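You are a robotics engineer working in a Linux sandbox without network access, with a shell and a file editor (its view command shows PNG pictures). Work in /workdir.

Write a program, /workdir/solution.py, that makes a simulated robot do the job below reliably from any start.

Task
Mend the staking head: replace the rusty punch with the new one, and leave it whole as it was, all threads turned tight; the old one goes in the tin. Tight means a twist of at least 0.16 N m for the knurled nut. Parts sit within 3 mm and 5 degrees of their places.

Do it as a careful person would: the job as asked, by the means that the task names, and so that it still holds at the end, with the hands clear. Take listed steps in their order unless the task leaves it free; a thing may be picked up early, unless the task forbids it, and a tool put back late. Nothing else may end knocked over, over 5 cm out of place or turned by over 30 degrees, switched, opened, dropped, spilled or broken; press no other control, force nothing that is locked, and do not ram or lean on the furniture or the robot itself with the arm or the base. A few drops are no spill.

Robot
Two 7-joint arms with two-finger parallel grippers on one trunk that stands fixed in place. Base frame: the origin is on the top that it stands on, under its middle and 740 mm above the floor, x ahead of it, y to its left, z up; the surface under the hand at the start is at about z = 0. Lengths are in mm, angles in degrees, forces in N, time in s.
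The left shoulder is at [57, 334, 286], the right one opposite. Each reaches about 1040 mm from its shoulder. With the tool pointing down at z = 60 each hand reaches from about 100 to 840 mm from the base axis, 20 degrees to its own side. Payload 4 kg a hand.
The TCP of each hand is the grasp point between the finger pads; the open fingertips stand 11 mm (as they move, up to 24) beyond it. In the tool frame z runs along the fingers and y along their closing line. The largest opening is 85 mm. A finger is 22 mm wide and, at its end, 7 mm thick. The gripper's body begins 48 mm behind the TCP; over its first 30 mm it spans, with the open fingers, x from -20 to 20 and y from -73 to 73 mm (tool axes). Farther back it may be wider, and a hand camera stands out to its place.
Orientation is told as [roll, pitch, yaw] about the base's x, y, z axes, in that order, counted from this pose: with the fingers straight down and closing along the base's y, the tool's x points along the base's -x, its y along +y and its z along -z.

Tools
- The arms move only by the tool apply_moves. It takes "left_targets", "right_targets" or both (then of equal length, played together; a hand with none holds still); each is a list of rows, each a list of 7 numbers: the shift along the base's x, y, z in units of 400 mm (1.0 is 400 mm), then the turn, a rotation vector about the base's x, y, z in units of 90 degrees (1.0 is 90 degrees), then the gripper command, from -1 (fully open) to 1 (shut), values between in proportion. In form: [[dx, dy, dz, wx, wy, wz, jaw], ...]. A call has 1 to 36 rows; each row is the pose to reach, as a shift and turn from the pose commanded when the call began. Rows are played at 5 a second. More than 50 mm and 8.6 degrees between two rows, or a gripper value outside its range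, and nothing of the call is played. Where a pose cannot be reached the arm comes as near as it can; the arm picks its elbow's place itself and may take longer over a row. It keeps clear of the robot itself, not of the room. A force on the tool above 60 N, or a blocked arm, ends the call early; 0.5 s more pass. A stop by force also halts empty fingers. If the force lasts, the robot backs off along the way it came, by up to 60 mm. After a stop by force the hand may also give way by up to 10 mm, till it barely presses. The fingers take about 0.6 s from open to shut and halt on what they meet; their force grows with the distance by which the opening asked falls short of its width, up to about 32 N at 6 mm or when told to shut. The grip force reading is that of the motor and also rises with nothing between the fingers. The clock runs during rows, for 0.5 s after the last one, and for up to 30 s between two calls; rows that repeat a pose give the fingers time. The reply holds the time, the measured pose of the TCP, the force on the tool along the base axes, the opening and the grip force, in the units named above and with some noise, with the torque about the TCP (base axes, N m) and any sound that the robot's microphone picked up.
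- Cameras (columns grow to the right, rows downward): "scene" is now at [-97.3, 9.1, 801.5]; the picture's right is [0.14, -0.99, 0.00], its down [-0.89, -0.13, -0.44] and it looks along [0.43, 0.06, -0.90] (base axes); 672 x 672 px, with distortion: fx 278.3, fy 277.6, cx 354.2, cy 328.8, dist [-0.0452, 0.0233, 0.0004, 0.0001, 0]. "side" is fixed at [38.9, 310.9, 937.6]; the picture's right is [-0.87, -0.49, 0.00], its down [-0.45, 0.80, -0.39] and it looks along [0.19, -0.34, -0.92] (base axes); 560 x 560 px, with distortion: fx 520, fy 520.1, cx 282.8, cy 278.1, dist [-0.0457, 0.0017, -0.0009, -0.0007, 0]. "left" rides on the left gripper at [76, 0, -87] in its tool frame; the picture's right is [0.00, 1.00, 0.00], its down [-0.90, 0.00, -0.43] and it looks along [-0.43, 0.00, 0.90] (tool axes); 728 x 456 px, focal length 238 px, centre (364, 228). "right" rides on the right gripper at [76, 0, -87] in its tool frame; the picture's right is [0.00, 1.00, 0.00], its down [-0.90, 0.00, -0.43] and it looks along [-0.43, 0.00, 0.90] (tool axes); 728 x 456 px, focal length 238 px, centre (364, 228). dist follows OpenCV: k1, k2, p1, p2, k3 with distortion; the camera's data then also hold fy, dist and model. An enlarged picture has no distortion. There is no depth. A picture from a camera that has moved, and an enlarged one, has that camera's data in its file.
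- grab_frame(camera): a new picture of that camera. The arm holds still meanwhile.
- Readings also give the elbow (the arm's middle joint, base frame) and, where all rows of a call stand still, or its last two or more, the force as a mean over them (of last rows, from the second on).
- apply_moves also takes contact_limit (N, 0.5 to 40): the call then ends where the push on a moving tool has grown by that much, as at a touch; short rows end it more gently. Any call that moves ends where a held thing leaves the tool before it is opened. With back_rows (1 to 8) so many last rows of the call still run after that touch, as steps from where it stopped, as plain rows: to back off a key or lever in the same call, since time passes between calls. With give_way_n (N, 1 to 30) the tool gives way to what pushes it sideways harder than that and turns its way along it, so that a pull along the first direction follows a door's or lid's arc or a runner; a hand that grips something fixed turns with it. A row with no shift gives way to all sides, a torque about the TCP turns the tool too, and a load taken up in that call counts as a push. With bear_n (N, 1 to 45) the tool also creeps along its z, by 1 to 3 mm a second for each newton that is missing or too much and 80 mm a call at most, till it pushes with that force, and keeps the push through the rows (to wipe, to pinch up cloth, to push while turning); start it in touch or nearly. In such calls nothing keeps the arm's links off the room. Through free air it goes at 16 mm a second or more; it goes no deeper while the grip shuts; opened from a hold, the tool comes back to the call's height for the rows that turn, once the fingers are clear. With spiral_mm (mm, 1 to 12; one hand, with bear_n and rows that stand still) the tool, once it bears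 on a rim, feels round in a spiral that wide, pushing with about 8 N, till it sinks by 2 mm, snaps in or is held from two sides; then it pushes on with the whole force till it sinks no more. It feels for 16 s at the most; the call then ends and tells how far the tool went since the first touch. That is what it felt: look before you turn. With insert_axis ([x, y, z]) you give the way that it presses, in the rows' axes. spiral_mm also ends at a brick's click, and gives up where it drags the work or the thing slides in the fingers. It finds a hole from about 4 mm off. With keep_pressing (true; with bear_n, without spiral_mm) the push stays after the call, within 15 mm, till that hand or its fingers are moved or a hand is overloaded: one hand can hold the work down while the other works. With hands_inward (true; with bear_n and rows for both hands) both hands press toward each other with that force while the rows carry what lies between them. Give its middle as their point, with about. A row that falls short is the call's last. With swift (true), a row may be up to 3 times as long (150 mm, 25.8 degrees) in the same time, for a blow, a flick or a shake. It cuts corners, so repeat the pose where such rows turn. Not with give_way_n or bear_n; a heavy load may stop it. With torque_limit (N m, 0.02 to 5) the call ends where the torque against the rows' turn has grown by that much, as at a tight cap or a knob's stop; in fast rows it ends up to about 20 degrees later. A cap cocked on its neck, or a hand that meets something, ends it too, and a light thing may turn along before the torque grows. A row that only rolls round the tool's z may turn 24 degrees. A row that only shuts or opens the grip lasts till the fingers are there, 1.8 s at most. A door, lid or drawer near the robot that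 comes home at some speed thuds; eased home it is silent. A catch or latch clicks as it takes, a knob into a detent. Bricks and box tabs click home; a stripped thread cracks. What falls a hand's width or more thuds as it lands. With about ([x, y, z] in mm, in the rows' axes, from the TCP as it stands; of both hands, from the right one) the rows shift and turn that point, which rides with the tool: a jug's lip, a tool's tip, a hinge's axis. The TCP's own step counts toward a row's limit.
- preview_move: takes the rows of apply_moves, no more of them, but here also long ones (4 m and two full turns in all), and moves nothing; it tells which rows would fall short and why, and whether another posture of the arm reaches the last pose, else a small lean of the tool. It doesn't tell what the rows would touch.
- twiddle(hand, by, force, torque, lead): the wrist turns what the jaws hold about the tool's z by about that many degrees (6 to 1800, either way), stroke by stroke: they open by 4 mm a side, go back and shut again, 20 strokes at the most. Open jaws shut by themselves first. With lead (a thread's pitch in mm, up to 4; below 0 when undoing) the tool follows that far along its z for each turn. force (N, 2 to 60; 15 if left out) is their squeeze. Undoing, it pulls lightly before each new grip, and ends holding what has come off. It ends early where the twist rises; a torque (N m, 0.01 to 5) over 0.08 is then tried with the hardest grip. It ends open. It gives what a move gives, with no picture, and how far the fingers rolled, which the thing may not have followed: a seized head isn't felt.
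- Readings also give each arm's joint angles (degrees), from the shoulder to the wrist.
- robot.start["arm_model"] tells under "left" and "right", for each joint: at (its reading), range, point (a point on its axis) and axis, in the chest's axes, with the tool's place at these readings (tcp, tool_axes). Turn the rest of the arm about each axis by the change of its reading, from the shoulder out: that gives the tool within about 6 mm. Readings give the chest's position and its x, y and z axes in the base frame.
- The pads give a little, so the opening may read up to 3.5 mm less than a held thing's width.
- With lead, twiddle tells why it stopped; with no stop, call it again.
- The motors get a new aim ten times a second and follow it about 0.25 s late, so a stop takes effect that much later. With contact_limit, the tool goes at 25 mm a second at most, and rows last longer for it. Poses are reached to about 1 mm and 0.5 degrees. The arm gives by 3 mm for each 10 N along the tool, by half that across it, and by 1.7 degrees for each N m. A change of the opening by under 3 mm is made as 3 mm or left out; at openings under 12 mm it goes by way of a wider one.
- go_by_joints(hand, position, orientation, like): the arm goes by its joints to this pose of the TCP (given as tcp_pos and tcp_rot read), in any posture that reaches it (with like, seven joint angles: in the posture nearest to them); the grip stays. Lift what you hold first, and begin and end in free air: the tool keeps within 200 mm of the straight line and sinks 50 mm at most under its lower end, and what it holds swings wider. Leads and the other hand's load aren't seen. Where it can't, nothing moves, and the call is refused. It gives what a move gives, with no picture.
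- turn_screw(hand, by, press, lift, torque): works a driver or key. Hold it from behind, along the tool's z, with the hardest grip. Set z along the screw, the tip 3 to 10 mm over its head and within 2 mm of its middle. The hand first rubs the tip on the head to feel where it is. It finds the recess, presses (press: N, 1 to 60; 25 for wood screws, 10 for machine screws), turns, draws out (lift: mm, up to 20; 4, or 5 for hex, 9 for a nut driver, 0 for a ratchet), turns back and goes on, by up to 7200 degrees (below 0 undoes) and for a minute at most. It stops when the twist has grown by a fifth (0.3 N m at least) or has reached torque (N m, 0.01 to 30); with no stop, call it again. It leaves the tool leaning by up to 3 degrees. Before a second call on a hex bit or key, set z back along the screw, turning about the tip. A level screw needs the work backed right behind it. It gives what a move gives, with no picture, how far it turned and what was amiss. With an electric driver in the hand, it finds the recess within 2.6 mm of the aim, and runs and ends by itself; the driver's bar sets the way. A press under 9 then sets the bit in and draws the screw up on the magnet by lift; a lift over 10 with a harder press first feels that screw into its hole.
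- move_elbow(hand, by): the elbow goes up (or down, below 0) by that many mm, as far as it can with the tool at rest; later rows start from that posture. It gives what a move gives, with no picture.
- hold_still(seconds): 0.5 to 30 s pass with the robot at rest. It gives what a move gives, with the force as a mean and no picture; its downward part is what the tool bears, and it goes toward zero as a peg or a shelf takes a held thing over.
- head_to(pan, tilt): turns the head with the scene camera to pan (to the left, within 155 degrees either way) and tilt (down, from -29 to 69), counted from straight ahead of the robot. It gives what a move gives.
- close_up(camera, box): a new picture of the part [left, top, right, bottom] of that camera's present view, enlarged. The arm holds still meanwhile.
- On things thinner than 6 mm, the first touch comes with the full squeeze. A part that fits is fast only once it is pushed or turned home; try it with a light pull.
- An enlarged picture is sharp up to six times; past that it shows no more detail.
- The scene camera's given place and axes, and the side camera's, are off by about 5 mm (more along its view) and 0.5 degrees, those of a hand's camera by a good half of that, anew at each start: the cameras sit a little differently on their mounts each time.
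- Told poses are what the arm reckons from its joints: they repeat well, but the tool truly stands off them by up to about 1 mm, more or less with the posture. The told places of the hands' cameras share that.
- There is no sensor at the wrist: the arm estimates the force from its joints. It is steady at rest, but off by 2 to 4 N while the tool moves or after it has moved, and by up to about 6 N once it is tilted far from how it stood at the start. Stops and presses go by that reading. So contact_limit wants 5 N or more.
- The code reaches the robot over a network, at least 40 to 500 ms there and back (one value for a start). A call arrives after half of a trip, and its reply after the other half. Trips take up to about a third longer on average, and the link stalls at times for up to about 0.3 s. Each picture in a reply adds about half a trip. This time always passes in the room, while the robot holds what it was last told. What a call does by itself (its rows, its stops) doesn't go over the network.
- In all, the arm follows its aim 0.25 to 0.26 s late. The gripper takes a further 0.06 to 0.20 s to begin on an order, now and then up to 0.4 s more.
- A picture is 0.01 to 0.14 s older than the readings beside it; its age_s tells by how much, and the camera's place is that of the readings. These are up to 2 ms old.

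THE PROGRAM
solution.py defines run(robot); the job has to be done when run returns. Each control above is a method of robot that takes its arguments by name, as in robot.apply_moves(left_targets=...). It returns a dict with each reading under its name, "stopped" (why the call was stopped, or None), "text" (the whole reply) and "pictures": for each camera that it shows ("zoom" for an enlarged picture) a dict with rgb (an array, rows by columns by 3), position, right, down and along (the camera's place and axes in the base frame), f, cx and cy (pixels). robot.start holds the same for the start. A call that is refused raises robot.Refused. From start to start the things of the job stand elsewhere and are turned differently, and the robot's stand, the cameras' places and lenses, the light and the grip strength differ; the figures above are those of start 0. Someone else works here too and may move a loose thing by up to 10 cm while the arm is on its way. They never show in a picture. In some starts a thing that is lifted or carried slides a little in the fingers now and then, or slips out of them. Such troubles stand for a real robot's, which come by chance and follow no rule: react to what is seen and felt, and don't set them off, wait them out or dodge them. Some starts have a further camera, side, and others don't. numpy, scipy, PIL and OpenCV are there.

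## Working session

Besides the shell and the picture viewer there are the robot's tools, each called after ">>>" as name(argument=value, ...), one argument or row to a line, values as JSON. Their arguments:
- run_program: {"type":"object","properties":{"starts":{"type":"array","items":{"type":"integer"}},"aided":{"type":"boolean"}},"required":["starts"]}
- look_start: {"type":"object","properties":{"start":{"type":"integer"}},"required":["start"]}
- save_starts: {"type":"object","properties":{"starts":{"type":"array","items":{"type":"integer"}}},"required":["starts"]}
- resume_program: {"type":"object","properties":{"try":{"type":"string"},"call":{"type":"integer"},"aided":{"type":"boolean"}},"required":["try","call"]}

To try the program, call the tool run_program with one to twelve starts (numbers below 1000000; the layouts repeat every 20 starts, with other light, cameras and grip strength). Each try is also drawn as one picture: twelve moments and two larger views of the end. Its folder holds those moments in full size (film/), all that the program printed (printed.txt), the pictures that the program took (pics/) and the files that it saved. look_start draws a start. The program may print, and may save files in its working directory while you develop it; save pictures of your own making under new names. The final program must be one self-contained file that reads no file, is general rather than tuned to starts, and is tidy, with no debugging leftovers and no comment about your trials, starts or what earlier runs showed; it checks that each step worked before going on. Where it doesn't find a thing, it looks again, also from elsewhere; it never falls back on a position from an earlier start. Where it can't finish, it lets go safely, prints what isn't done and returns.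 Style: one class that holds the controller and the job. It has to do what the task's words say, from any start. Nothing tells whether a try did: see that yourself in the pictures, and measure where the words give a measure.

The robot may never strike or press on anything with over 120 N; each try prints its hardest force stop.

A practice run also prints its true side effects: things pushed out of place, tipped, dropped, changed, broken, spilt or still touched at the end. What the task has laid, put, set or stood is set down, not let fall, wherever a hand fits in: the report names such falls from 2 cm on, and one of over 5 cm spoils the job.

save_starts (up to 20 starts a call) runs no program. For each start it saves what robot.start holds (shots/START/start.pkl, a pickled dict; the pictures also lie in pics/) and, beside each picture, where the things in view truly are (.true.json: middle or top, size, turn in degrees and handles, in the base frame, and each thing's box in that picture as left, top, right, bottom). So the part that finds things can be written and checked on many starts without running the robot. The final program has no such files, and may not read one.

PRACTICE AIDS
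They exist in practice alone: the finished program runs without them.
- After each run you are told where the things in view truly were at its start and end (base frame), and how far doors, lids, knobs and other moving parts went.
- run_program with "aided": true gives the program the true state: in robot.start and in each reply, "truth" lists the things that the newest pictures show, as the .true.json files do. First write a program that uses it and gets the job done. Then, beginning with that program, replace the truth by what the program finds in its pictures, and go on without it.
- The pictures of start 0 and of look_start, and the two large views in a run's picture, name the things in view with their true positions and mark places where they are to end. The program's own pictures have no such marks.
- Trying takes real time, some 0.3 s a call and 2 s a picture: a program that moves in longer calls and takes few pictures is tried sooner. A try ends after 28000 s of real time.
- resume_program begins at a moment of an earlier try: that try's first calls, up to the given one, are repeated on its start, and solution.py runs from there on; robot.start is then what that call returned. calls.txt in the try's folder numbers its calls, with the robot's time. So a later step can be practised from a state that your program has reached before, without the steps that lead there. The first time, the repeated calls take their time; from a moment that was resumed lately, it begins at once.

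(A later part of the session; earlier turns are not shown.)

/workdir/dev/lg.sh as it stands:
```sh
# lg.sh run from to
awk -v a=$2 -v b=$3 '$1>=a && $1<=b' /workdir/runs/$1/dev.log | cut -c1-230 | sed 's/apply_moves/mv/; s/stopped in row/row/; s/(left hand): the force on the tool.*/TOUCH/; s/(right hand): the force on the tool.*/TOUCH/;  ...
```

```bash
cd /workdir; sh dev/lg.sh 024_start37 137 215
```

```text
137 t335 l   fit v24 ['collar'] n 1 reach 8 at [310.8,159.4,1.0] axis [0,0,1.0] moved [0.8,-0.5,1.0] q 0.88 0.2s
137 t335 l ===== put the rusty punch in the tin
138 t338 l mv [310.5,159.5,188.4,139.9,-0.4] w 34.4 F [0.7,0.5,-0.1]   
140 t342 l mv [379.9,469.5,380.1,-156.3,-0.1] w 34.4 F [0.4,0.1,-0.9]   
142 t347 r mv [291.9,17.5,214.8,-119.9,0.1] w 69.9 F [0.6,-0.7,-1.8]   
143 t349 r mv [291.8,17.6,215.8,-119.9,-0.1] w 28.8 F [0.9,-0.2,0.0]   
143 t349 r   went cost 51 (best 51) opening 29
144 t349 r   fit v25 ['holder'] n 1 reach 8 at [291.6,19.0,1.5] axis [0,0,1.0] moved [-0.1,1.1,1.5] q 0.78 0.2s
144 t349 r   fit v25 ['punch'] n 9 reach 0.5 at [291.6,19.0,95.2] axis [0,1.0] moved [-0.1,0,-0.4] q 0.69 0.1s
145 t352 r mv [292.0,19.5,214.9,-120.4,0.1] w 28.8 F [0.7,-0.7,0.6]   
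146 t357 r mv [291.0,19.7,132.8,-119.9,0.1] w 28.8 F [1.2,-0.7,0.2] {'cl': 8}  
147 t359 r mv [291.2,19.7,133.2,-119.9,0.1] w 9.7 F [1.4,-0.8,0.4]   
148 t361 r mv [291.1,19.9,148.5,-119.9,-0.3] w 9.7 F [1.2,-0.6,-2.3] {'cl': 25}  
149 t361 r preview short: row 4,5,6,7 (row 4: the arm would meet the other arm; short by 67.0 mm and 10.0 degrees; no clear posture reaches the last pose from here; it does with the tool turned 
150 t361 r preview short: row 4,5,6,7 (row 4: the arm would meet the other arm; short by 67.0 mm and 14.0 degrees; no clear posture reaches the last pose from here; it does with the tool turned 
151 t361 r preview short: row 4,5,6,7 (row 4: the arm would meet the other arm; short by 67.0 mm and 4.0 degrees; no clear posture reaches the last pose from here; it does with the tool turned b
152 t361 r preview short: row 4,5,6,7 (row 4: the arm would meet the other arm; short by 68.0 mm and 19.0 degrees; no clear posture reaches the last pose from here; it does with the tool turned 
153 t361 r preview short: row 4,5,6,7 (row 4: the arm would meet the other arm; short by 65.0 mm and 0.0 degrees; no clear posture reaches the last pose from here; it does with the tool turned b
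154 t361 r preview short: row 4,5,6,7 (row 4: the arm would meet the other arm; short by 65.0 mm and 4.0 degrees; no clear posture reaches the last pose from here; it does with the tool turned b
155 t361 r preview short: row 4,5,6,7 (row 4: the arm would meet the other arm; short by 64.0 mm and 9.0 degrees; no clear posture reaches the last pose from here; it does with the tool turned b
156 t361 r preview short: row 4,5,6,7 (row 4: the arm would meet the other arm; short by 63.0 mm and 14.0 degrees; another posture of the arm reaches the last pose)
157 t361 r preview short: row 4,5,6,7 (row 4: the arm would meet the other arm; short by 25.0 mm and 3.0 degrees; another posture of the arm reaches the last pose)
158 t361 r preview short: row 4,5,6,7 (row 4: the arm would meet the other arm; short by 67.0 mm and 24.0 degrees; no clear posture reaches the last pose from here; it does with the tool turned 
159 t361 r preview short: row 4,5,6,7 (row 4: the arm would meet the other arm; short by 64.0 mm and 18.0 degrees; another posture of the arm reaches the last pose)
160 t361 r preview short: row 4,5,6,7 (row 4: the arm would meet the other arm; short by 24.0 mm and 4.0 degrees; another posture of the arm reaches the last pose)
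161 t361 r preview short: row 4,5,6,7 (row 4: the arm would meet the other arm; short by 62.0 mm and 30.0 degrees; another posture of the arm reaches the last pose)
162 t361 r preview short: row 4,5,6,7 (row 4: the arm would meet the other arm; short by 24.0 mm and 6.0 degrees; another posture of the arm reaches the last pose)
163 t361 r preview short: row 4,5,6,7 (row 4: the arm would meet the other arm; short by 62.0 mm and 34.0 degrees; another posture of the arm reaches the last pose)
164 t361 r preview short: row 4,5,6,7 (row 4: the arm would meet the other arm; short by 24.0 mm and 8.0 degrees; another posture of the arm reaches the last pose)
165 t361 r preview short: row 4,5,6,7 (row 4: the arm would meet the other arm; short by 67.0 mm and 29.0 degrees; another posture of the arm reaches the last pose)
166 t361 r preview short: row 4,5,6,7 (row 4: the arm would meet the other arm; short by 28.0 mm and 7.0 degrees; another posture of the arm reaches the last pose)
167 t361 r preview short: row 4,5,6,7 (row 4: the arm would meet the other arm; short by 62.0 mm and 22.0 degrees; another posture of the arm reaches the last pose)
168 t361 r preview short: row 4,5,6,7 (row 4: the arm would meet the other arm; short by 24.0 mm and 5.0 degrees; another posture of the arm reaches the last pose)
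169 t361 r preview short: row 4,5,6,7 (row 4: the arm would meet the other arm; short by 61.0 mm and 26.0 degrees; another posture of the arm reaches the last pose)
170 t361 r preview short: row 4,5,6,7 (row 4: the arm would meet the other arm; short by 24.0 mm and 6.0 degrees; another posture of the arm reaches the last pose)
171 t361 r preview short: row 4,5,6,7 (row 4: the arm would meet the other arm; short by 67.0 mm and 33.0 degrees; another posture of the arm reaches the last pose)
172 t361 r preview short: row 4,5,6,7 (row 4: the arm would meet the other arm; short by 27.0 mm and 7.0 degrees; another posture of the arm reaches the last pose)
173 t361 r preview short: row 4,5,6,7 (row 4: the arm would meet the other arm; short by 62.0 mm and 39.0 degrees; another posture of the arm reaches the last pose)
174 t361 r preview short: row 4,5,6,7 (row 4: the arm would meet the other arm; short by 24.0 mm and 9.0 degrees; another posture of the arm reaches the last pose)
175 t361 r preview short: row 6,7,8,9,10 (row 6: the arm would meet the other arm; short by 16.0 mm and 11.0 degrees; another posture of the arm reaches the last pose)
176 t361 r preview short: row 7,8,9,10 (row 7: the arm would meet the other arm; short by 27.0 mm and 103.0 degrees; another posture of the arm reaches the last pose)
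178 t376 r mv [359.7,-260.8,202.5,-159.7,0.2] w 9.7 F [1.7,0.7,-0.8]   
179 t378 r mv [360.9,-260.3,61.6,-160.2,0.3] w 9.7 F [-0.9,-0.2,0.3]   
179 t378 r   went cost 30 (best 30) opening 0
180 t378 r   fit v26 ['punch'] n 1 reach 0.3 at [361.1,-260.1,25.0] axis [0,-0.01,1.0] moved [0.1,0.2,-0.3] q 0.64 0.2s
180 t378 r   fit v26 ['punch'] n 13 reach 8 at [359.4,-260.6,22.0] axis [0,-0.01,1.0] moved [-1.5,-0.4,1.8] q 0.73 0.3s
180 t378 r hold rusty punch [-0.2  0.  37.6] pitch 0.2  ([360,-260,47.0],155.0,1)
181 t380 r mv [359.9,-259.0,58.4,-160.2,0.2] w 9.7 F [-0.6,-1.0,-1.5]   
182 t383 r mv [360.6,-259.8,39.6,-159.8,0.0] w 9.7 F [1.0,-0.4,0.7] {'cl': 6} row 13 TOUCH
183 t385 r mv [360.7,-259.8,39.6,-159.8,0.0] w 29.6 F [1.2,-0.4,0.0]   
184 t386 r mv [360.3,-260.2,122.6,-159.8,0.2] w 29.6 F [2.1,-1.4,-1.6]   
185 t386 r   fit v27 ['punch'] n 1 reach 8 at [359.8,-260.5,-0.2] axis [0,0,1.0] moved [-0.7,-0.7,-0.2] q 0.91 0.2s
186 t389 r mv [360.7,-260.6,188.8,-159.8,0.1] w 29.6 F [-0.2,-0.8,-1.9]   
187 t390 r mv [360.6,-260.6,188.3,-159.8,0.0] w 29.6 F [-0.2,-0.8,-1.7]   
189 t393 r mv [379.4,-470.2,380.7,156.2,0.0] w 29.6 F [0.1,0.6,0.3]   
192 t398 r mv [359.6,-259.5,188.1,-164.8,-0.1] w 29.6 F [0.8,-0.3,-1.5]   
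193 t400 r mv [360.3,-260.7,120.2,-164.9,0.1] w 29.6 F [-0.1,-0.2,0.7]   
193 t400 r   went cost 26 (best 26) opening 29
194 t400 r   fit v29 ['punch'] n 1 reach 22 at [359.6,-260.6,-0.6] axis [0,0,1.0] moved [-0.1,-0.1,-0.4] q 0.88 0.2s
195 t402 r mv [360.1,-260.7,120.5,-165.4,0.1] w 29.6 F [0.9,-0.3,0.3]   
196 t407 r mv [359.6,-260.8,36.3,-164.9,0.0] w 29.6 F [0.8,-0.3,-0.4] {'cl': 8}  
197 t407 r   fit v30 ['punch'] n 1 reach 4 at [359.4,-260.5,-0.0] axis [0,0,1.0] moved [-0.2,0.1,0.6] q 0.90 0.2s
198 t410 r mv [359.9,-260.9,36.5,-164.9,0.2] w 9.7 F [1.1,0.6,-1.0]   
199 t411 r mv [359.8,-260.3,51.5,-164.9,0.1] w 9.7 F [1.5,-1.0,-1.3] {'cl': 25}  
200 t411 r preview short: row 4,5,6,7 (row 4: the arm would meet the other arm; short by 66.0 mm and 0.0 degrees; another posture of the arm reaches the last pose)
201 t411 r preview short: row 4,5,6,7 (row 4: the arm would meet the other arm; short by 33.0 mm and 0.0 degrees; another posture of the arm reaches the last pose)
202 t411 r preview short: row 4,5,6,7 (row 4: the arm would meet the other arm; short by 66.0 mm and 1.0 degrees; another posture of the arm reaches the last pose)
203 t411 r preview short: row 4,5,6,7 (row 4: the arm would meet the other arm; short by 34.0 mm and 1.0 degrees; another posture of the arm reaches the last pose)
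204 t411 r preview short: row 4,5,6,7 (row 4: the arm would meet the other arm; short by 66.0 mm and 3.0 degrees; another posture of the arm reaches the last pose)
205 t411 r preview short: row 4,5,6,7 (row 4: the arm would meet the other arm; short by 33.0 mm and 1.0 degrees; another posture of the arm reaches the last pose)
206 t411 r preview short: row 4,5,6,7 (row 4: the arm would meet the other arm; short by 66.0 mm and 4.0 degrees; another posture of the arm reaches the last pose)
207 t411 r preview short: row 4,5,6,7 (row 4: the arm would meet the other arm; short by 34.0 mm and 2.0 degrees; another posture of the arm reaches the last pose)
208 t411 r preview short: row 4,5,6,7 (row 4: the arm would meet the other arm; short by 66.0 mm and 5.0 degrees; another posture of the arm reaches the last pose)
209 t411 r preview short: row 4,5,6,7 (row 4: the arm would meet the other arm; short by 33.0 mm and 2.0 degrees; another posture of the arm reaches the last pose)
210 t411 r preview short: row 4,5,6,7 (row 4: the arm would meet the other arm; short by 66.0 mm and 7.0 degrees; no clear posture reaches the last pose from here; it does with the tool turned b
211 t411 r preview short: row 4,5,6,7 (row 4: the arm would meet the other arm; short by 66.0 mm and 10.0 degrees; no clear posture reaches the last pose from here; it does with the tool turned 
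212 t411 r preview short: row 4,5,6,7 (row 4: the arm would meet the other arm; short by 67.0 mm and 12.0 degrees; no clear posture reaches the last pose from here; it does with the tool turned 
213 t411 r preview short: row 4,5,6,7 (row 4: the arm would meet the other arm; short by 67.0 mm and 7.0 degrees; another posture of the arm reaches the last pose)
214 t411 r preview short: row 4,5,6,7 (row 4: the arm would meet the other arm; short by 36.0 mm and 3.0 degrees; another posture of the arm reaches the last pose)
215 t411 r preview short: row 4,5,6,7 (row 4: the arm would meet the other arm; short by 67.0 mm and 14.0 degrees; another posture of the arm reaches the last pose)
```

View /workdir/runs/024_start37/film.png

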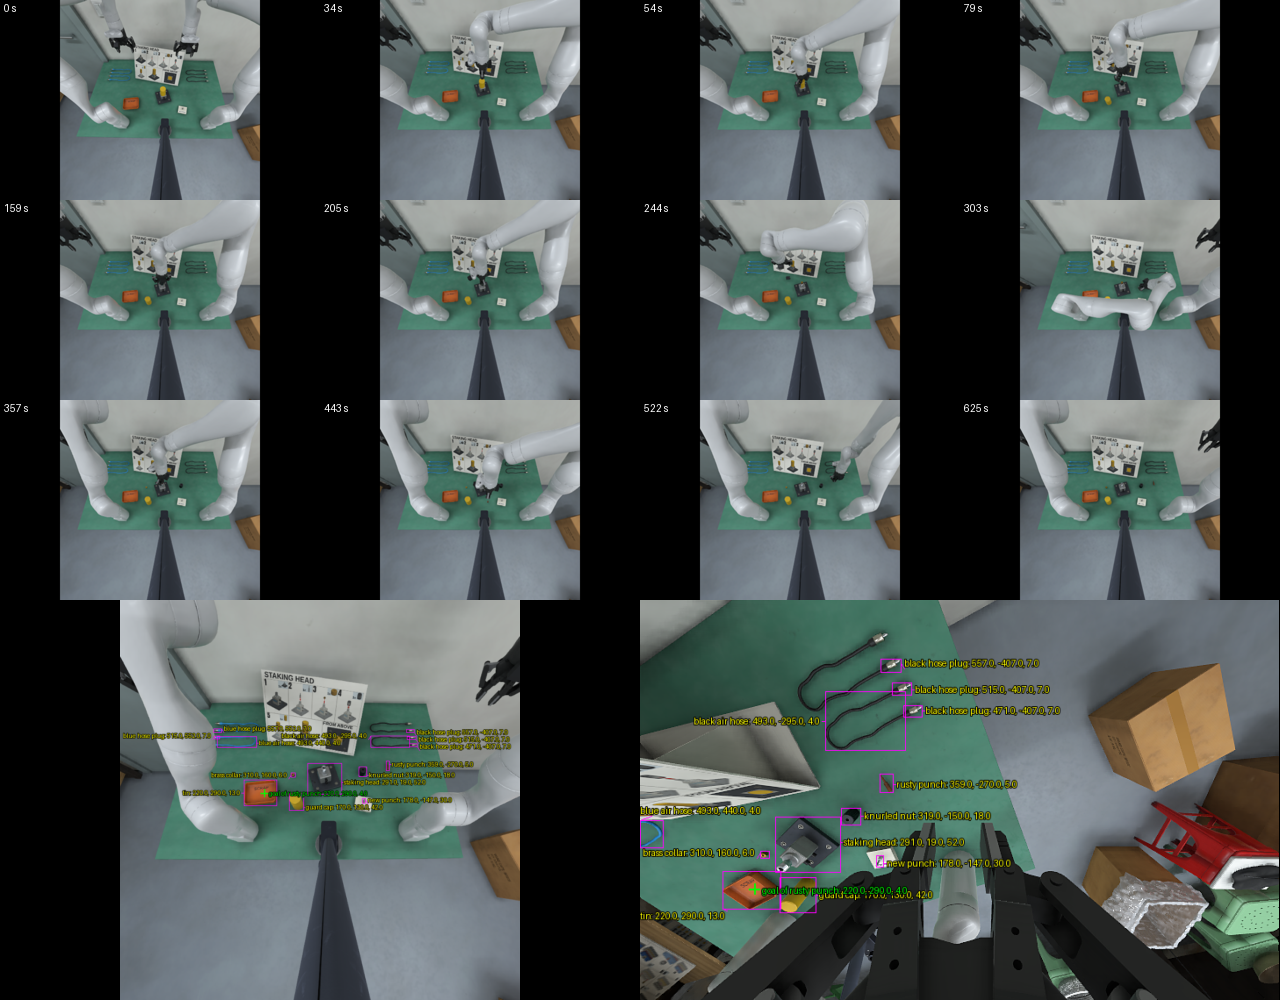

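```bash
cd /workdir; cat runs/024_start29/printed.txt | head -40; grep -n "=====\|INJECT\|SEARCH\|found\|layout\|RAISED\|60 N\|above" runs/024_start29/dev.log | cut -c1-220| head -40; echo; cat runs/024_start23/printed.txt | head -30;  grep -n "=====\|INJECT\|SEARCH\|found\|layout\|RAISED\|blocked" runs/024_start23/dev.log | cut -c1-220| head -40
```

```text
INJECT guard cap 31
Trying to take off the guard cap: the guard cap left the fingers.
search guard cap 38
INJECT knurled nut 110
Trying to take off the knurled nut: the knurled nut left the fingers.
search knurled nut 116
Trying to take off the brass collar: the right arm stopped short (stopped in row 3 (right hand): the force on the tool passed its limit at 60 N (the readings are from after the stop); the commanded pose is now the measured one).
Setting down: the right arm stopped short (stopped in row 3 (right hand): the force on the tool passed its limit at 60 N (the readings are from after the stop); the commanded pose is now the measured one).
search brass collar 168
INJECT new punch 256
Trying to fit the new punch: the new punch left the fingers.
search new punch 261
search new punch 307
search new punch 355
Trying to fit the new punch: the new punch is not found.
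search new punch 447
make room new punch 483
Trying to fit the new punch: neither hand gets to the new punch.
make room new punch 486
Trying to fit the new punch: neither hand gets to the new punch.
make room new punch 487
Trying to fit the new punch: neither hand gets to the new punch.
Not done: fit the new punch; fit the brass collar; fit the knurled nut; fit the guard cap; take the hands away
1:0 t0 r ===== find the head, the tin and the new punch
19:21 t33 r layout [158. -65.   0.] 5 [ 98. 171.] [ 110. -219.]
20:21 t33 r ===== take off the guard cap
29:30 t50 r INJECT guard cap 13
31:32 t59 r apply_moves RAISED the guard cap left the fingers
37:38 t68 r SEARCH guard cap
54:51 t89 r found [183.2  20.5  23.9] [-0.99 -0.12  0.  ] ([182.0, 20.0, 23.0], -83.0, 90)
80:71 t120 r ===== take off the knurled nut
119:109 t251 r INJECT knurled nut 6
121:111 t260 r apply_moves RAISED the knurled nut left the fingers
125:116 t268 r SEARCH knurled nut
144:129 t286 r found [242.3 -75.7  16.3] [-0.69  0.73  0.01] ([242.0, -76.0, 15.0], 38.0, 90)
168:147 t317 r ===== take off the brass collar
187:168 t348 r SEARCH brass collar
210:187 t369 r found [ 559.3 -396.8    6.2] [0. 0. 1.] ([559.0, -396.0, 6.0], 101.0, 180)
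240:214 t413 r ===== put the rusty punch in the tin
261:233 t443 r ===== fit the new punch
280:255 t478 l INJECT new punch 15
282:257 t487 l apply_moves RAISED the new punch left the fingers
285:261 t493 l SEARCH new punch
341:299 t547 r found [ 53.7 -45.7   5.1] [-0.84  0.54  0.01] ([53.0, -46.0, 5.0], 55.0, 90)
349:307 t563 l SEARCH new punch
409:349 t628 r found [  15.7 -144.5    5.3] [ 0.46 -0.89  0.01] ([53.0, -46.0, 5.0], 55.0, 90)
415:355 t644 l SEARCH new punch
590:447 t784 l SEARCH new punch
651:483 t838 l found [  81.8 -212.9    5. ] [ 0.01 -1.    0.02] ([53.0, -46.0, 5.0], 55.0, 90)
656:487 t849 l ===== take the hands away

INJECT rusty punch 117
Trying to put the rusty punch in the tin: the rusty punch left the fingers.
search rusty punch 122
INJECT new punch 169
Trying to fit the new punch: the new punch left the fingers.
search new punch 174
INJECT brass collar 289
Trying to fit the brass collar: the brass collar left the fingers.
search brass collar 294
Trying to fit the knurled nut: the knurled nut left the fingers.
search knurled nut 345
Trying to fit the knurled nut: the right arm stopped short (stopped in row 19 (right hand): the arm was blocked (upper arm on something outside); the commanded pose is now the measured one).
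Trying to fit the knurled nut: the right arm stopped short (stopped in row 1 (right hand): the arm was blocked (upper arm on something outside); the commanded pose is now the measured one).
Trying to fit the knurled nut: the right arm stopped short (stopped in row 1 (right hand): the arm was blocked (upper arm on something outside); the commanded pose is now the measured one).
search knurled nut 372
search knurled nut 406
search knurled nut 440
search knurled nut 478
search knurled nut 516
search knurled nut 556
Trying to fit the knurled nut: the fingers do not get round the knurled nut.
Not done: fit the knurled nut; fit the guard cap; take the hands away
1:0 t0 r ===== find the head, the tin and the new punch
22:23 t38 r layout [230.  73.   0.] 10 [ 132. -184.] [190. 249.]
23:23 t38 r ===== take off the guard cap
44:40 t67 r ===== take off the knurled nut
87:78 t211 r ===== take off the brass collar
108:95 t240 r ===== put the rusty punch in the tin
127:116 t270 l INJECT rusty punch 2
129:118 t276 l apply_moves RAISED the rusty punch left the fingers
132:122 t282 l SEARCH rusty punch
151:135 t302 l found [214.2  32.   34.2] [-0.  0.  1.] ([214.0, 31.0, 38.0], 132.0, 0)
172:155 t333 l ===== fit the new punch
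184:168 t358 r INJECT new punch 3
186:170 t364 r apply_moves RAISED the new punch left the fingers
189:174 t371 r SEARCH new punch
228:202 t414 l found [ 94.5 246.2   5.1] [-0.6  -0.8   0.03] ([94.0, 247.0, 5.0], -38.0, 90)
317:278 t538 r ===== fit the brass collar
327:288 t554 r INJECT brass collar 5
329:290 t561 r apply_moves RAISED the brass collar left the fingers
332:294 t566 r SEARCH brass collar
349:307 t586 r found [ 295.7 -200.3    6.2] [-0. -0.  1.] ([295.0, -200.0, 6.0], -3.0, 0)
377:329 t618 r ===== fit the knurled nut
390:341 t637 r apply_moves RAISED the knurled nut left the fingers
393:345 t644 r SEARCH knurled nut
414:362 t671 r apply_moves [-58.8, -84.2, 209.4, 94.3, -24.4] w 70.0 F [-1.3, -1.7, -0.1] J7 -99.9  stopped in row 19 (right hand): the arm was blocked (upper arm on some 
416:365 t673 r apply_moves [-53.7, -82.1, 208.1, 93.5, -24.2] w 70.0 F [-1.4, -1.7, 0.4] J7 -103.3  stopped in row 1 (right hand): the arm was blocked (upper arm on somet 
418:368 t675 r apply_moves [-48.3, -80.6, 206.3, 92.6, -24.1] w 70.0 F [-0.8, -0.8, 0.4] J7 -100.6  stopped in row 1 (right hand): the arm was blocked (upper arm on somet 
421:372 t681 r SEARCH knurled nut
477:402 t722 r found [201.3 110.6  25.8] [-0.18  0.98  0.05] ([956.0, -146.0, -725.0], 12.0, 90)
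483:406 t729 r SEARCH knurled nut
529:434 t772 r found [195.1 259.6  31. ] [-0.02 -1.   -0.02] ([956.0, -146.0, -725.0], 12.0, 90)
536:440 t786 l SEARCH knurled nut
598:474 t833 l found [320.6 250.6  15.1] [ 0.51 -0.86  0.  ] ([956.0, -146.0, -725.0], 12.0, 90)
604:478 t841 l SEARCH knurled nut
666:512 t889 l found [308.2 280.2  18.3] [ 0.01  0.   -1.  ] ([956.0, -146.0, -725.0], 12.0, 90)
672:516 t898 l SEARCH knurled nut
738:550 t944 l found [193.4 224.8  31.2] [0.02 1.   0.02] ([956.0, -146.0, -725.0], 12.0, 90)
745:556 t961 r SEARCH knurled nut
807:590 t1011 r found [ 310.5 -124.8   18. ] [ 0. -0. -1.] ([956.0, -146.0, -725.0], 12.0, 90)
814:595 t1024 r ===== take the hands away
```

```bash
cd /workdir; sh dev/lg.sh 024_start29 147 170; echo; sh dev/lg.sh 024_start23 329 372
```

```text
147 t317 r   fit v25 ['nut'] n 1 reach 8 at [194.9,52.4,16.2] axis [-0.17,0.99,0.0] moved [1.8,-0.1,1.2] q 0.86 0.2s
147 t317 r   fit v25 ['nut'] n 1 reach 1.5 at [189.0,87.5,17.3] axis [0.17,-0.99,-0.02] moved [0,-0.4,1.0] q 0.59 0.0s
147 t317 r ===== take off the brass collar
149 t320 r mv [157.2,-64.8,201.5,-105.2,-0.2] w 49.3 F [0.2,-0.8,-0.2]   
150 t322 r mv [158.7,-64.1,203.3,-105.2,-0.3] w 35.1 F [0.1,0.5,-1.6]   
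150 t322 r   went cost 3 (best 3) opening 35
151 t322 r   fit v26 ['holder','punch'] n 1 reach 8 at [157.8,-64.6,1.1] axis [0,0,1.0] moved [-0.1,-0.3,1.1] q 0.75 0.3s
151 t322 r   fit v26 ['collar'] n 9 reach 0.5 at [157.9,-64.1,120.5] axis [0,0,1.0] moved [0.1,0.6,1.3] q 0.81 0.1s
152 t323 r mv [157.5,-64.2,203.2,-104.7,0.3] w 35.1 F [-1.6,1.1,-2.3]   
153 t327 r mv [157.7,-64.5,144.0,-104.9,-0.2] w 35.1 F [0.2,0.8,1.1] {'cl': 8}  
154 t329 r mv [157.6,-64.6,144.1,-104.9,-0.2] w 15.9 F [0.3,0.8,1.0]   
155 t331 r mv [157.8,-65.0,174.8,-105.0,-0.2] w 15.9 F [-1.5,-0.3,-0.9] {'cl': 25}  
157 t337 r mv [586.5,-376.8,189.4,100.6,0.4] w 15.9 F [-7.7,5.1,-2.1]   
158 t338 r mv [587.3,-381.5,167.5,99.8,0.6] w 15.9 F [-1.0,1.1,-0.9]  row 3 TOUCH
160 t340 r mv [585.8,-381.3,190.1,100.2,-0.1] w 15.9 F [-11.1,-0.1,-2.1]   
161 t341 r mv [587.5,-380.5,175.6,100.2,0.1] w 15.9 F [-2.9,1.6,-0.9]  row 3 TOUCH
162 t342 r mv [585.8,-380.9,176.0,100.1,0.4] w 15.9 F [-2.5,-1.0,-0.7] {'cl': 6} row 3 TOUCH
163 t344 r mv [582.6,-381.2,172.0,99.9,0.2] w 33.9 F [-7.6,0,-4.6]   ['heard: thud']
164 t344 r mv [582.9,-380.2,188.7,99.9,0.2] w 33.9 F [-9.4,2.1,-6.1]   
165 t345 r mv [583.1,-380.2,190,99.9,0.2] w 33.9 F [-6.9,1.6,-4.9]   
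167 t348 r mv [383.5,-470.6,384.0,156.3,0.1] w 34.8 F [0.2,2.3,0.2]   
168 t348 r SEARCH brass collar

329 t618 r   fit v69 ['holder','punch'] n 1 reach 6 at [230.6,74.3,1.7] axis [0,0,1.0] moved [-0.1,0.4,1.7] q 0.76 0.3s
329 t618 r   fit v69 ['collar'] n 9 reach 0.5 at [230.8,74.7,120.5] axis [0,0,1.0] moved [0.2,0.4,0.8] q 0.82 0.1s
329 t618 r ===== fit the knurled nut
331 t621 r mv [321.5,210,188.4,-119.7,-0.3] w 70.0 F [0,-0.7,-1.4]   
332 t623 r mv [320.3,210.7,109.2,-119.7,0.1] w 48.8 F [0.5,-1.6,0.9]   
332 t623 r   went cost 2 (best 2) opening 49
333 t623 r   fit v70 ['nut'] n 1 reach 22 at [321.3,210.9,2.2] axis [0,1.0] moved [0.1,0.2,0.4] q 0.92 0.2s
333 t623 r   fit v70 ['nut'] n 1 reach 1.5 at [321.4,211.2,38.0] axis [0,-0.01,-1.0] moved [0.2,0.3,-0.2] q 0.47 0.0s
334 t624 r mv [322.1,210.7,109.9,-120.2,0.1] w 48.8 F [0.7,-0.2,0.6]   
335 t629 r mv [321.2,211.0,27.1,-120.2,0.1] w 48.8 F [0.6,0,0.2] {'cl': 8}  
336 t629 r   fit v71 ['nut'] n 1 reach 4 at [321.0,210.7,1.7] axis [0,0,1.0] moved [-0.3,-0.1,-0.4] q 0.87 0.2s
336 t629 r   fit v71 ['nut'] n 1 reach 1.5 at [321.1,211.0,36.9] axis [0,-0.01,-1.0] moved [0.1,0.2,-0.8] q 0.48 0.0s
337 t631 r mv [321.6,211.1,27.6,-120.1,-0.2] w 29.5 F [0.6,-0.2,-0.1]   
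338 t633 r mv [321.1,211.2,43.2,-120.1,-0.1] w 29.5 F [-0.1,-0.1,-2.8] {'cl': 25}  
341 t637 r hold_still [316.5,204.2,189.4,-120.2,-0.2] w 0.0 F [1.2,0.6,-0.5] {'seconds': 2}  ['heard: thud,thud,thud']
341 t637 r mv RAISED the knurled nut left the fingers
342 t639 r mv [316.5,204.2,189.4,-120.2,-0.2] w 32.0 F [1.2,0.6,-0.5]   
344 t644 r mv [380,-470.4,379.5,156.5,0.0] w 32.0 F [0.3,-0.1,-0.4]   
345 t644 r SEARCH knurled nut
348 t650 r mv [229.4,75.0,204.2,-120,-0.1] w 32.0 F [0.1,0.3,-1.2]   
349 t651 r mv [231.8,73.6,204.3,-120.1,0.3] w 70.0 F [-0.5,-0.5,-0.8]   
349 t651 r   went cost 1 (best 1) opening 70
350 t651 r   fit v74 ['holder','punch','collar'] n 1 reach 8 at [230.7,74.1,1.1] axis [0,0,1.0] moved [0.1,-0.2,1.1] q 0.76 0.3s
350 t651 r   fit v74 ['nut'] n 9 reach 0.5 at [231.4,73.6,98.6] axis [0,0,1.0] moved [0.7,-0.5,-0.5] q 0.10 0.2s
352 t656 r mv [231.0,74.0,203.7,-29.9,0.0] w 70.0 F [0.5,-0.3,0.2]   
353 t657 r mv [231.0,74.4,203.9,-30,-0.2] w 70.0 F [0.3,0.2,0.1]   
353 t657 r   went cost 8 (best 8) opening 70
354 t657 r   fit v75 ['holder','punch','collar'] n 1 reach 8 at [230.2,74.1,1.4] axis [0,0,1.0] moved [-0.4,0,1.4] q 0.83 0.3s
354 t657 r   fit v75 ['nut'] n 9 reach 0.5 at [230.8,74.7,100.2] axis [0,0,1.0] moved [0.6,0.7,0.9] q 0.12 0.2s
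354 t657 r sightings v73 knurled nut [[440,-80,0.0],[-88.0,-56.0,0.0],[-86.0,-86.0,0.0],[-120,-54.0,0.0]] ([956.0,-146.0,-725.0],12.0,90)
356 t663 r mv [439.3,-80.3,204.4,-150.1,0.0] w 70.0 F [-0.1,-0.1,-1.0]   
357 t664 r mv [440.2,-79.3,204.1,-149.9,0.2] w 70.0 F [-0.1,0.2,-0.4]   
357 t664 r   went cost 0 (best 0) opening 70
358 t664 r   fit v76 ['nut'] n 1 reach 23.0 at [437.1,-92.1,0.1] axis [0,0,1.0] moved [-2.9,-12.1,0.1] q 0.07 0.2s
358 t664 r   fit v76 ['nut'] n 1 reach 1.5 at [437.4,-91.9,36.1] axis [0,0,-1.0] moved [0.3,0.2,-0.0] q 0.05 0.0s
358 t664 r   fit v76 ['nut'] n 36 reach 23.0 at [432.4,-103.4,15.2] axis [0,1.0,-0.0] moved [10.4,-23.4,0.2] q 0.26 0.9s
358 t664 r   fit v76 ['nut'] n 1 reach 1.5 at [432.2,-66.8,15.2] axis [0.01,-1.0,0.0] moved [-0.2,0.6,0.0] q 0.22 0.0s
359 t664 r preview short: row 7,8,9,10 (row 7: the arm would meet the robot's body; short by 72.0 mm and 268.0 degrees; another posture of the arm reaches the last pose)
360 t664 r preview short: row 7 (row 7: the arm would meet the robot's body; short by 127.0 mm and 280.0 degrees; another posture of the arm reaches the last pose)
362 t671 r mv [-58.8,-84.2,209.4,94.3,-24.4] w 70.0 F [-1.3,-1.7,-0.1]  row 19 (right hand): the arm was blocked (upper arm on some 
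363 t671 r preview short: row 2,3,4,5 (row 2: the arm would meet the robot's body; short by 112.0 mm and 12.0 degrees; another posture of the arm reaches the last pose)
365 t673 r mv [-53.7,-82.1,208.1,93.5,-24.2] w 70.0 F [-1.4,-1.7,0.4]  row 1 (right hand): the arm was blocked (upper arm on somet 
366 t673 r preview short: row 2,3,4,5 (row 2: the arm would meet the robot's body; short by 111.0 mm and 12.0 degrees; another posture of the arm reaches the last pose)
368 t675 r mv [-48.3,-80.6,206.3,92.6,-24.1] w 70.0 F [-0.8,-0.8,0.4]  row 1 (right hand): the arm was blocked (upper arm on somet 
369 t675 r preview short: row 2,3,4,5 (row 2: the arm would meet the robot's body; short by 110.0 mm and 12.0 degrees; another posture of the arm reaches the last pose)
371 t681 r mv [380,-470.1,380.1,156.3,0.2] w 70.0 F [0.5,0.2,-1.1]   
372 t681 r SEARCH knurled nut
```

View /workdir/runs/024_start23/film.png

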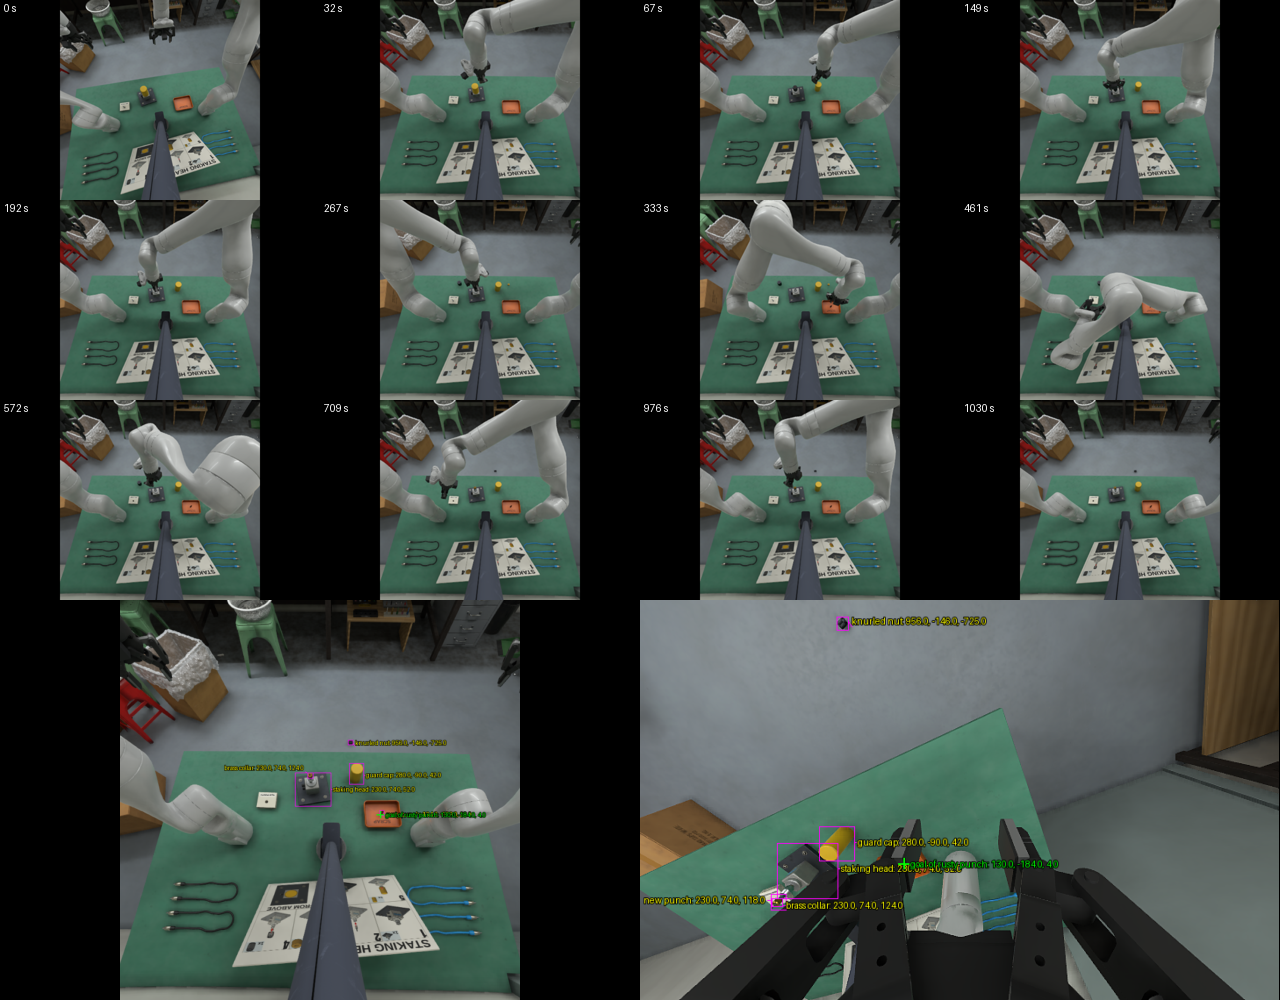

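```bash
cd /workdir; python3 - <<'E'
import glob,re
for f in sorted(glob.glob('runs/0*/dev.log')):
    L=open(f).read().split('\n')
    for i,l in enumerate(L):
        if 'RAISED' in l and 'left the fingers' in l:
            if any('INJECT' in x for x in L[max(0,i-4):i]): continue
            step=[x for x in L[:i] if '=====' in x][-1].split('=====')[1]
            prev=[x for x in L[:i] if 'apply_moves' in x or 'hold_still' in x][-3:]
            nxt=[x for x in L[i:] if ' found ' in x or 'sightings' in x][:1]
            print(f.split('/')[1],step)
            for p in prev: print('    ',p[:130])
            print('   ->',nxt[0][-110:] if nxt else '')
E
```

```text
018_start0  fit the knurled nut
     178 t358 l apply_moves [179.6, 87.7, 26.9, 90.2, 0.0] w 29.2 F [0.7, 0.5, 2.3] J7 -22.3   
     179 t359 l apply_moves [179.1, 87.8, 42.0, 90.3, 0.1] w 29.2 F [-0.4, 0.0, -1.2] J7 -18.1 {'contact_limit': 25}  
     182 t364 l hold_still [217.6, 63.5, 190.4, 103.6, 0.0] w 0.0 F [-1.0, 1.1, -0.1] J7 0.3 {'seconds': 2}  
   -> tre': [393.0, 231.0, 15.0], 'size': [30.0, 30.0, 36.0], 'yaw': -152.0, 'tilt': 90, 'foot_top_z': [-3.0, 33.0]}
018_start0  fit the knurled nut
     222 t430 l apply_moves [138.9, -81.3, 27.5, 104.9, 0.1] w 30.0 F [0.0, 1.0, 0.9] J7 -6.4   
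     223 t431 l apply_moves [139.0, -80.7, 42.4, 104.9, 0.0] w 30.0 F [0.2, 1.1, -2.7] J7 -4.2 {'contact_limit': 25}  
     226 t436 l hold_still [144.6, -76.0, 190.7, 105.7, 0.0] w 0.0 F [-0.6, 0.1, 1.1] J7 -4.7 {'seconds': 2}  
   -> ntre': [138.0, -80.0, 18.0], 'size': [30.0, 30.0, 36.0], 'yaw': -11.0, 'tilt': 180, 'foot_top_z': [0.0, 36.0]}
019_start7  drop
     33 t54 r apply_moves [323.6, 88.8, 228.8, -120.0, 40.4] w 44.7 F [-1.5, 0.6, 0.6] J7 -9.9   
     34 t56 r apply_moves [323.3, 88.4, 122.5, -119.9, 39.9] w 44.7 F [0.4, 1.5, 0.5] J7 -6.0   
     38 t62 r hold_still [322.9, 88.0, 123.4, -119.9, 39.8] w 0.0 F [0.4, 0.6, 0.8] J7 -6.0 {'seconds': 2}  
   -> .0, 82.0, 0.0], [348.0, 114.0, 0.0], [312.0, 48.0, 0.0], [310.0, 116.0, 0.0]] ([327.0, 83.0, 23.0], -28.0, 90)
019_start7  drop
     94 t153 l apply_moves [235.4, -69.4, 230.9, 120.0, -30.2] w 44.7 F [-0.4, -0.5, -0.8] J7 -22.3   
     95 t154 l apply_moves [235.6, -69.8, 215.5, 120.0, -30.2] w 44.7 F [-0.9, -0.2, -1.9] J7 -22.3   
     99 t160 l hold_still [235.6, -69.8, 215.6, 120.0, -30.1] w 0.0 F [-0.8, -0.2, -1.6] J7 -22.3 {'seconds': 2}  
   ->  -90.0, 0.0], [260.0, -124.0, 0.0], [228.0, -56.0, 0.0], [206.0, -88.0, 0.0]] ([243.0, -88.0, 23.0], 28.0, 90)
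019_start7  drop
     141 t226 l apply_moves [316.4, 6.7, 233.7, 119.7, 20.1] w 44.7 F [-0.1, -0.8, -0.3] J7 -17.6   
     142 t227 l apply_moves [315.1, 6.1, 218.1, 119.9, 20.0] w 44.7 F [-0.6, -0.8, -0.4] J7 -21.0   
     146 t233 l hold_still [315.3, 6.2, 217.9, 119.9, 19.9] w 0.0 F [-0.5, -0.3, 0.0] J7 -21.1 {'seconds': 2}  
   -> , -16.0, 0.0], [310.0, -16.0, 0.0], [386.0, -16.0, 0.0], [364.0, -50.0, 0.0]] ([328.0, -15.0, 42.0], 133.0, 0)
020_start8  put the rusty punch in the tin
     102 t235 r apply_moves [271.2, -2.5, 132.0, -120.1, -0.4] w 9.9 F [0.3, 0.2, 0.7] J7 -11.3   
     103 t236 r apply_moves [271.1, -2.3, 149.5, -120.1, -0.1] w 9.9 F [-1.7, 1.7, 0.1] J7 -10.9 {'contact_limit': 25}  
     106 t241 r hold_still [193.5, 141.2, 200.5, -149.8, -0.4] w 0.0 F [0.2, 0.3, 1.5] J7 -52.3 {'seconds': 2}  
   -> 0, 98.0, 0.0], [178.0, 106.0, 0.0], [148.0, 22.0, 0.0], [300.0, 170.0, 0.0]] ([188.0, 104.0, 5.0], -111.0, 90)
024_start23  fit the knurled nut
     337 t631 r apply_moves [321.6, 211.1, 27.6, -120.1, -0.2] w 29.5 F [0.6, -0.2, -0.1] J7 24.0   
     338 t633 r apply_moves [321.1, 211.2, 43.2, -120.1, -0.1] w 29.5 F [-0.1, -0.1, -2.8] J7 23.6 {'contact_limit': 25}  
     341 t637 r hold_still [316.5, 204.2, 189.4, -120.2, -0.2] w 0.0 F [1.2, 0.6, -0.5] J7 19.1 {'seconds': 2}  ['heard: thud, thud, th
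   -> 0.0, 0.0], [-88.0, -56.0, 0.0], [-86.0, -86.0, 0.0], [-120.0, -54.0, 0.0]] ([956.0, -146.0, -725.0], 12.0, 90)
024_start36  fit the knurled nut
     251 t444 r apply_moves [309.9, 159.1, 27.6, -105.1, -0.3] w 29.2 F [0.5, -1.3, 1.6] J7 -6.2   
     252 t446 r apply_moves [310.2, 158.0, 42.3, -105.2, -0.3] w 29.2 F [-0.5, -1.9, -0.7] J7 -5.7 {'contact_limit': 25}  
     255 t450 r hold_still [310.1, 159.1, 182.6, -105.2, -0.2] w 0.0 F [0.7, -1.3, 0.1] J7 -2.7 {'seconds': 2}  
   -> , 224.0, 0.0], [346.0, 224.0, 0.0], [68.0, 98.0, 0.0], [292.0, 206.0, 0.0]] ([319.0, 230.0, 15.0], -123.0, 90)
024_start36  fit the knurled nut
     299 t518 r apply_moves [300.7, 131.3, 27.3, -119.9, -0.2] w 30.0 F [-1.0, -1.2, 1.2] J7 -9.5   
     300 t519 r apply_moves [301.2, 131.1, 42.2, -119.9, -0.5] w 30.0 F [-0.3, -2.5, -0.2] J7 -8.8 {'contact_limit': 25}  
     303 t524 r hold_still [162.5, 86.9, 190.8, -103.6, 0.2] w 0.0 F [0.3, -1.1, -0.5] J7 -7.7 {'seconds': 2}  
   -> [298.0, 18.0, 0.0], [328.0, 18.0, 0.0], [274.0, 36.0, 0.0], [70.0, 96.0, 0.0]] ([301.0, 22.0, 15.0], 72.0, 90)
024_start37  put the rusty punch in the tin
     306 t520 r apply_moves [359.6, -269.1, 36.1, -165.1, 0.1] w 9.7 F [1.1, -1.5, 0.9] J7 6.1   
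     307 t522 r apply_moves [359.6, -269.3, 51.4, -165.1, 0.3] w 9.7 F [1.3, -0.9, -1.2] J7 6.6 {'contact_limit': 25}  
     342 t542 r hold_still [196.1, -62.2, 201.2, -108.5, -0.3] w 0.0 F [1.2, -1.5, -0.6] J7 3.8 {'seconds': 2}  
   -> , -88.0, 0.0], [230.0, -68.0, 0.0], [356.0, -2.0, 10.0], [170.0, 102.0, 0.0]] ([233.0, -76.0, 5.0], 175.0, 90)
```

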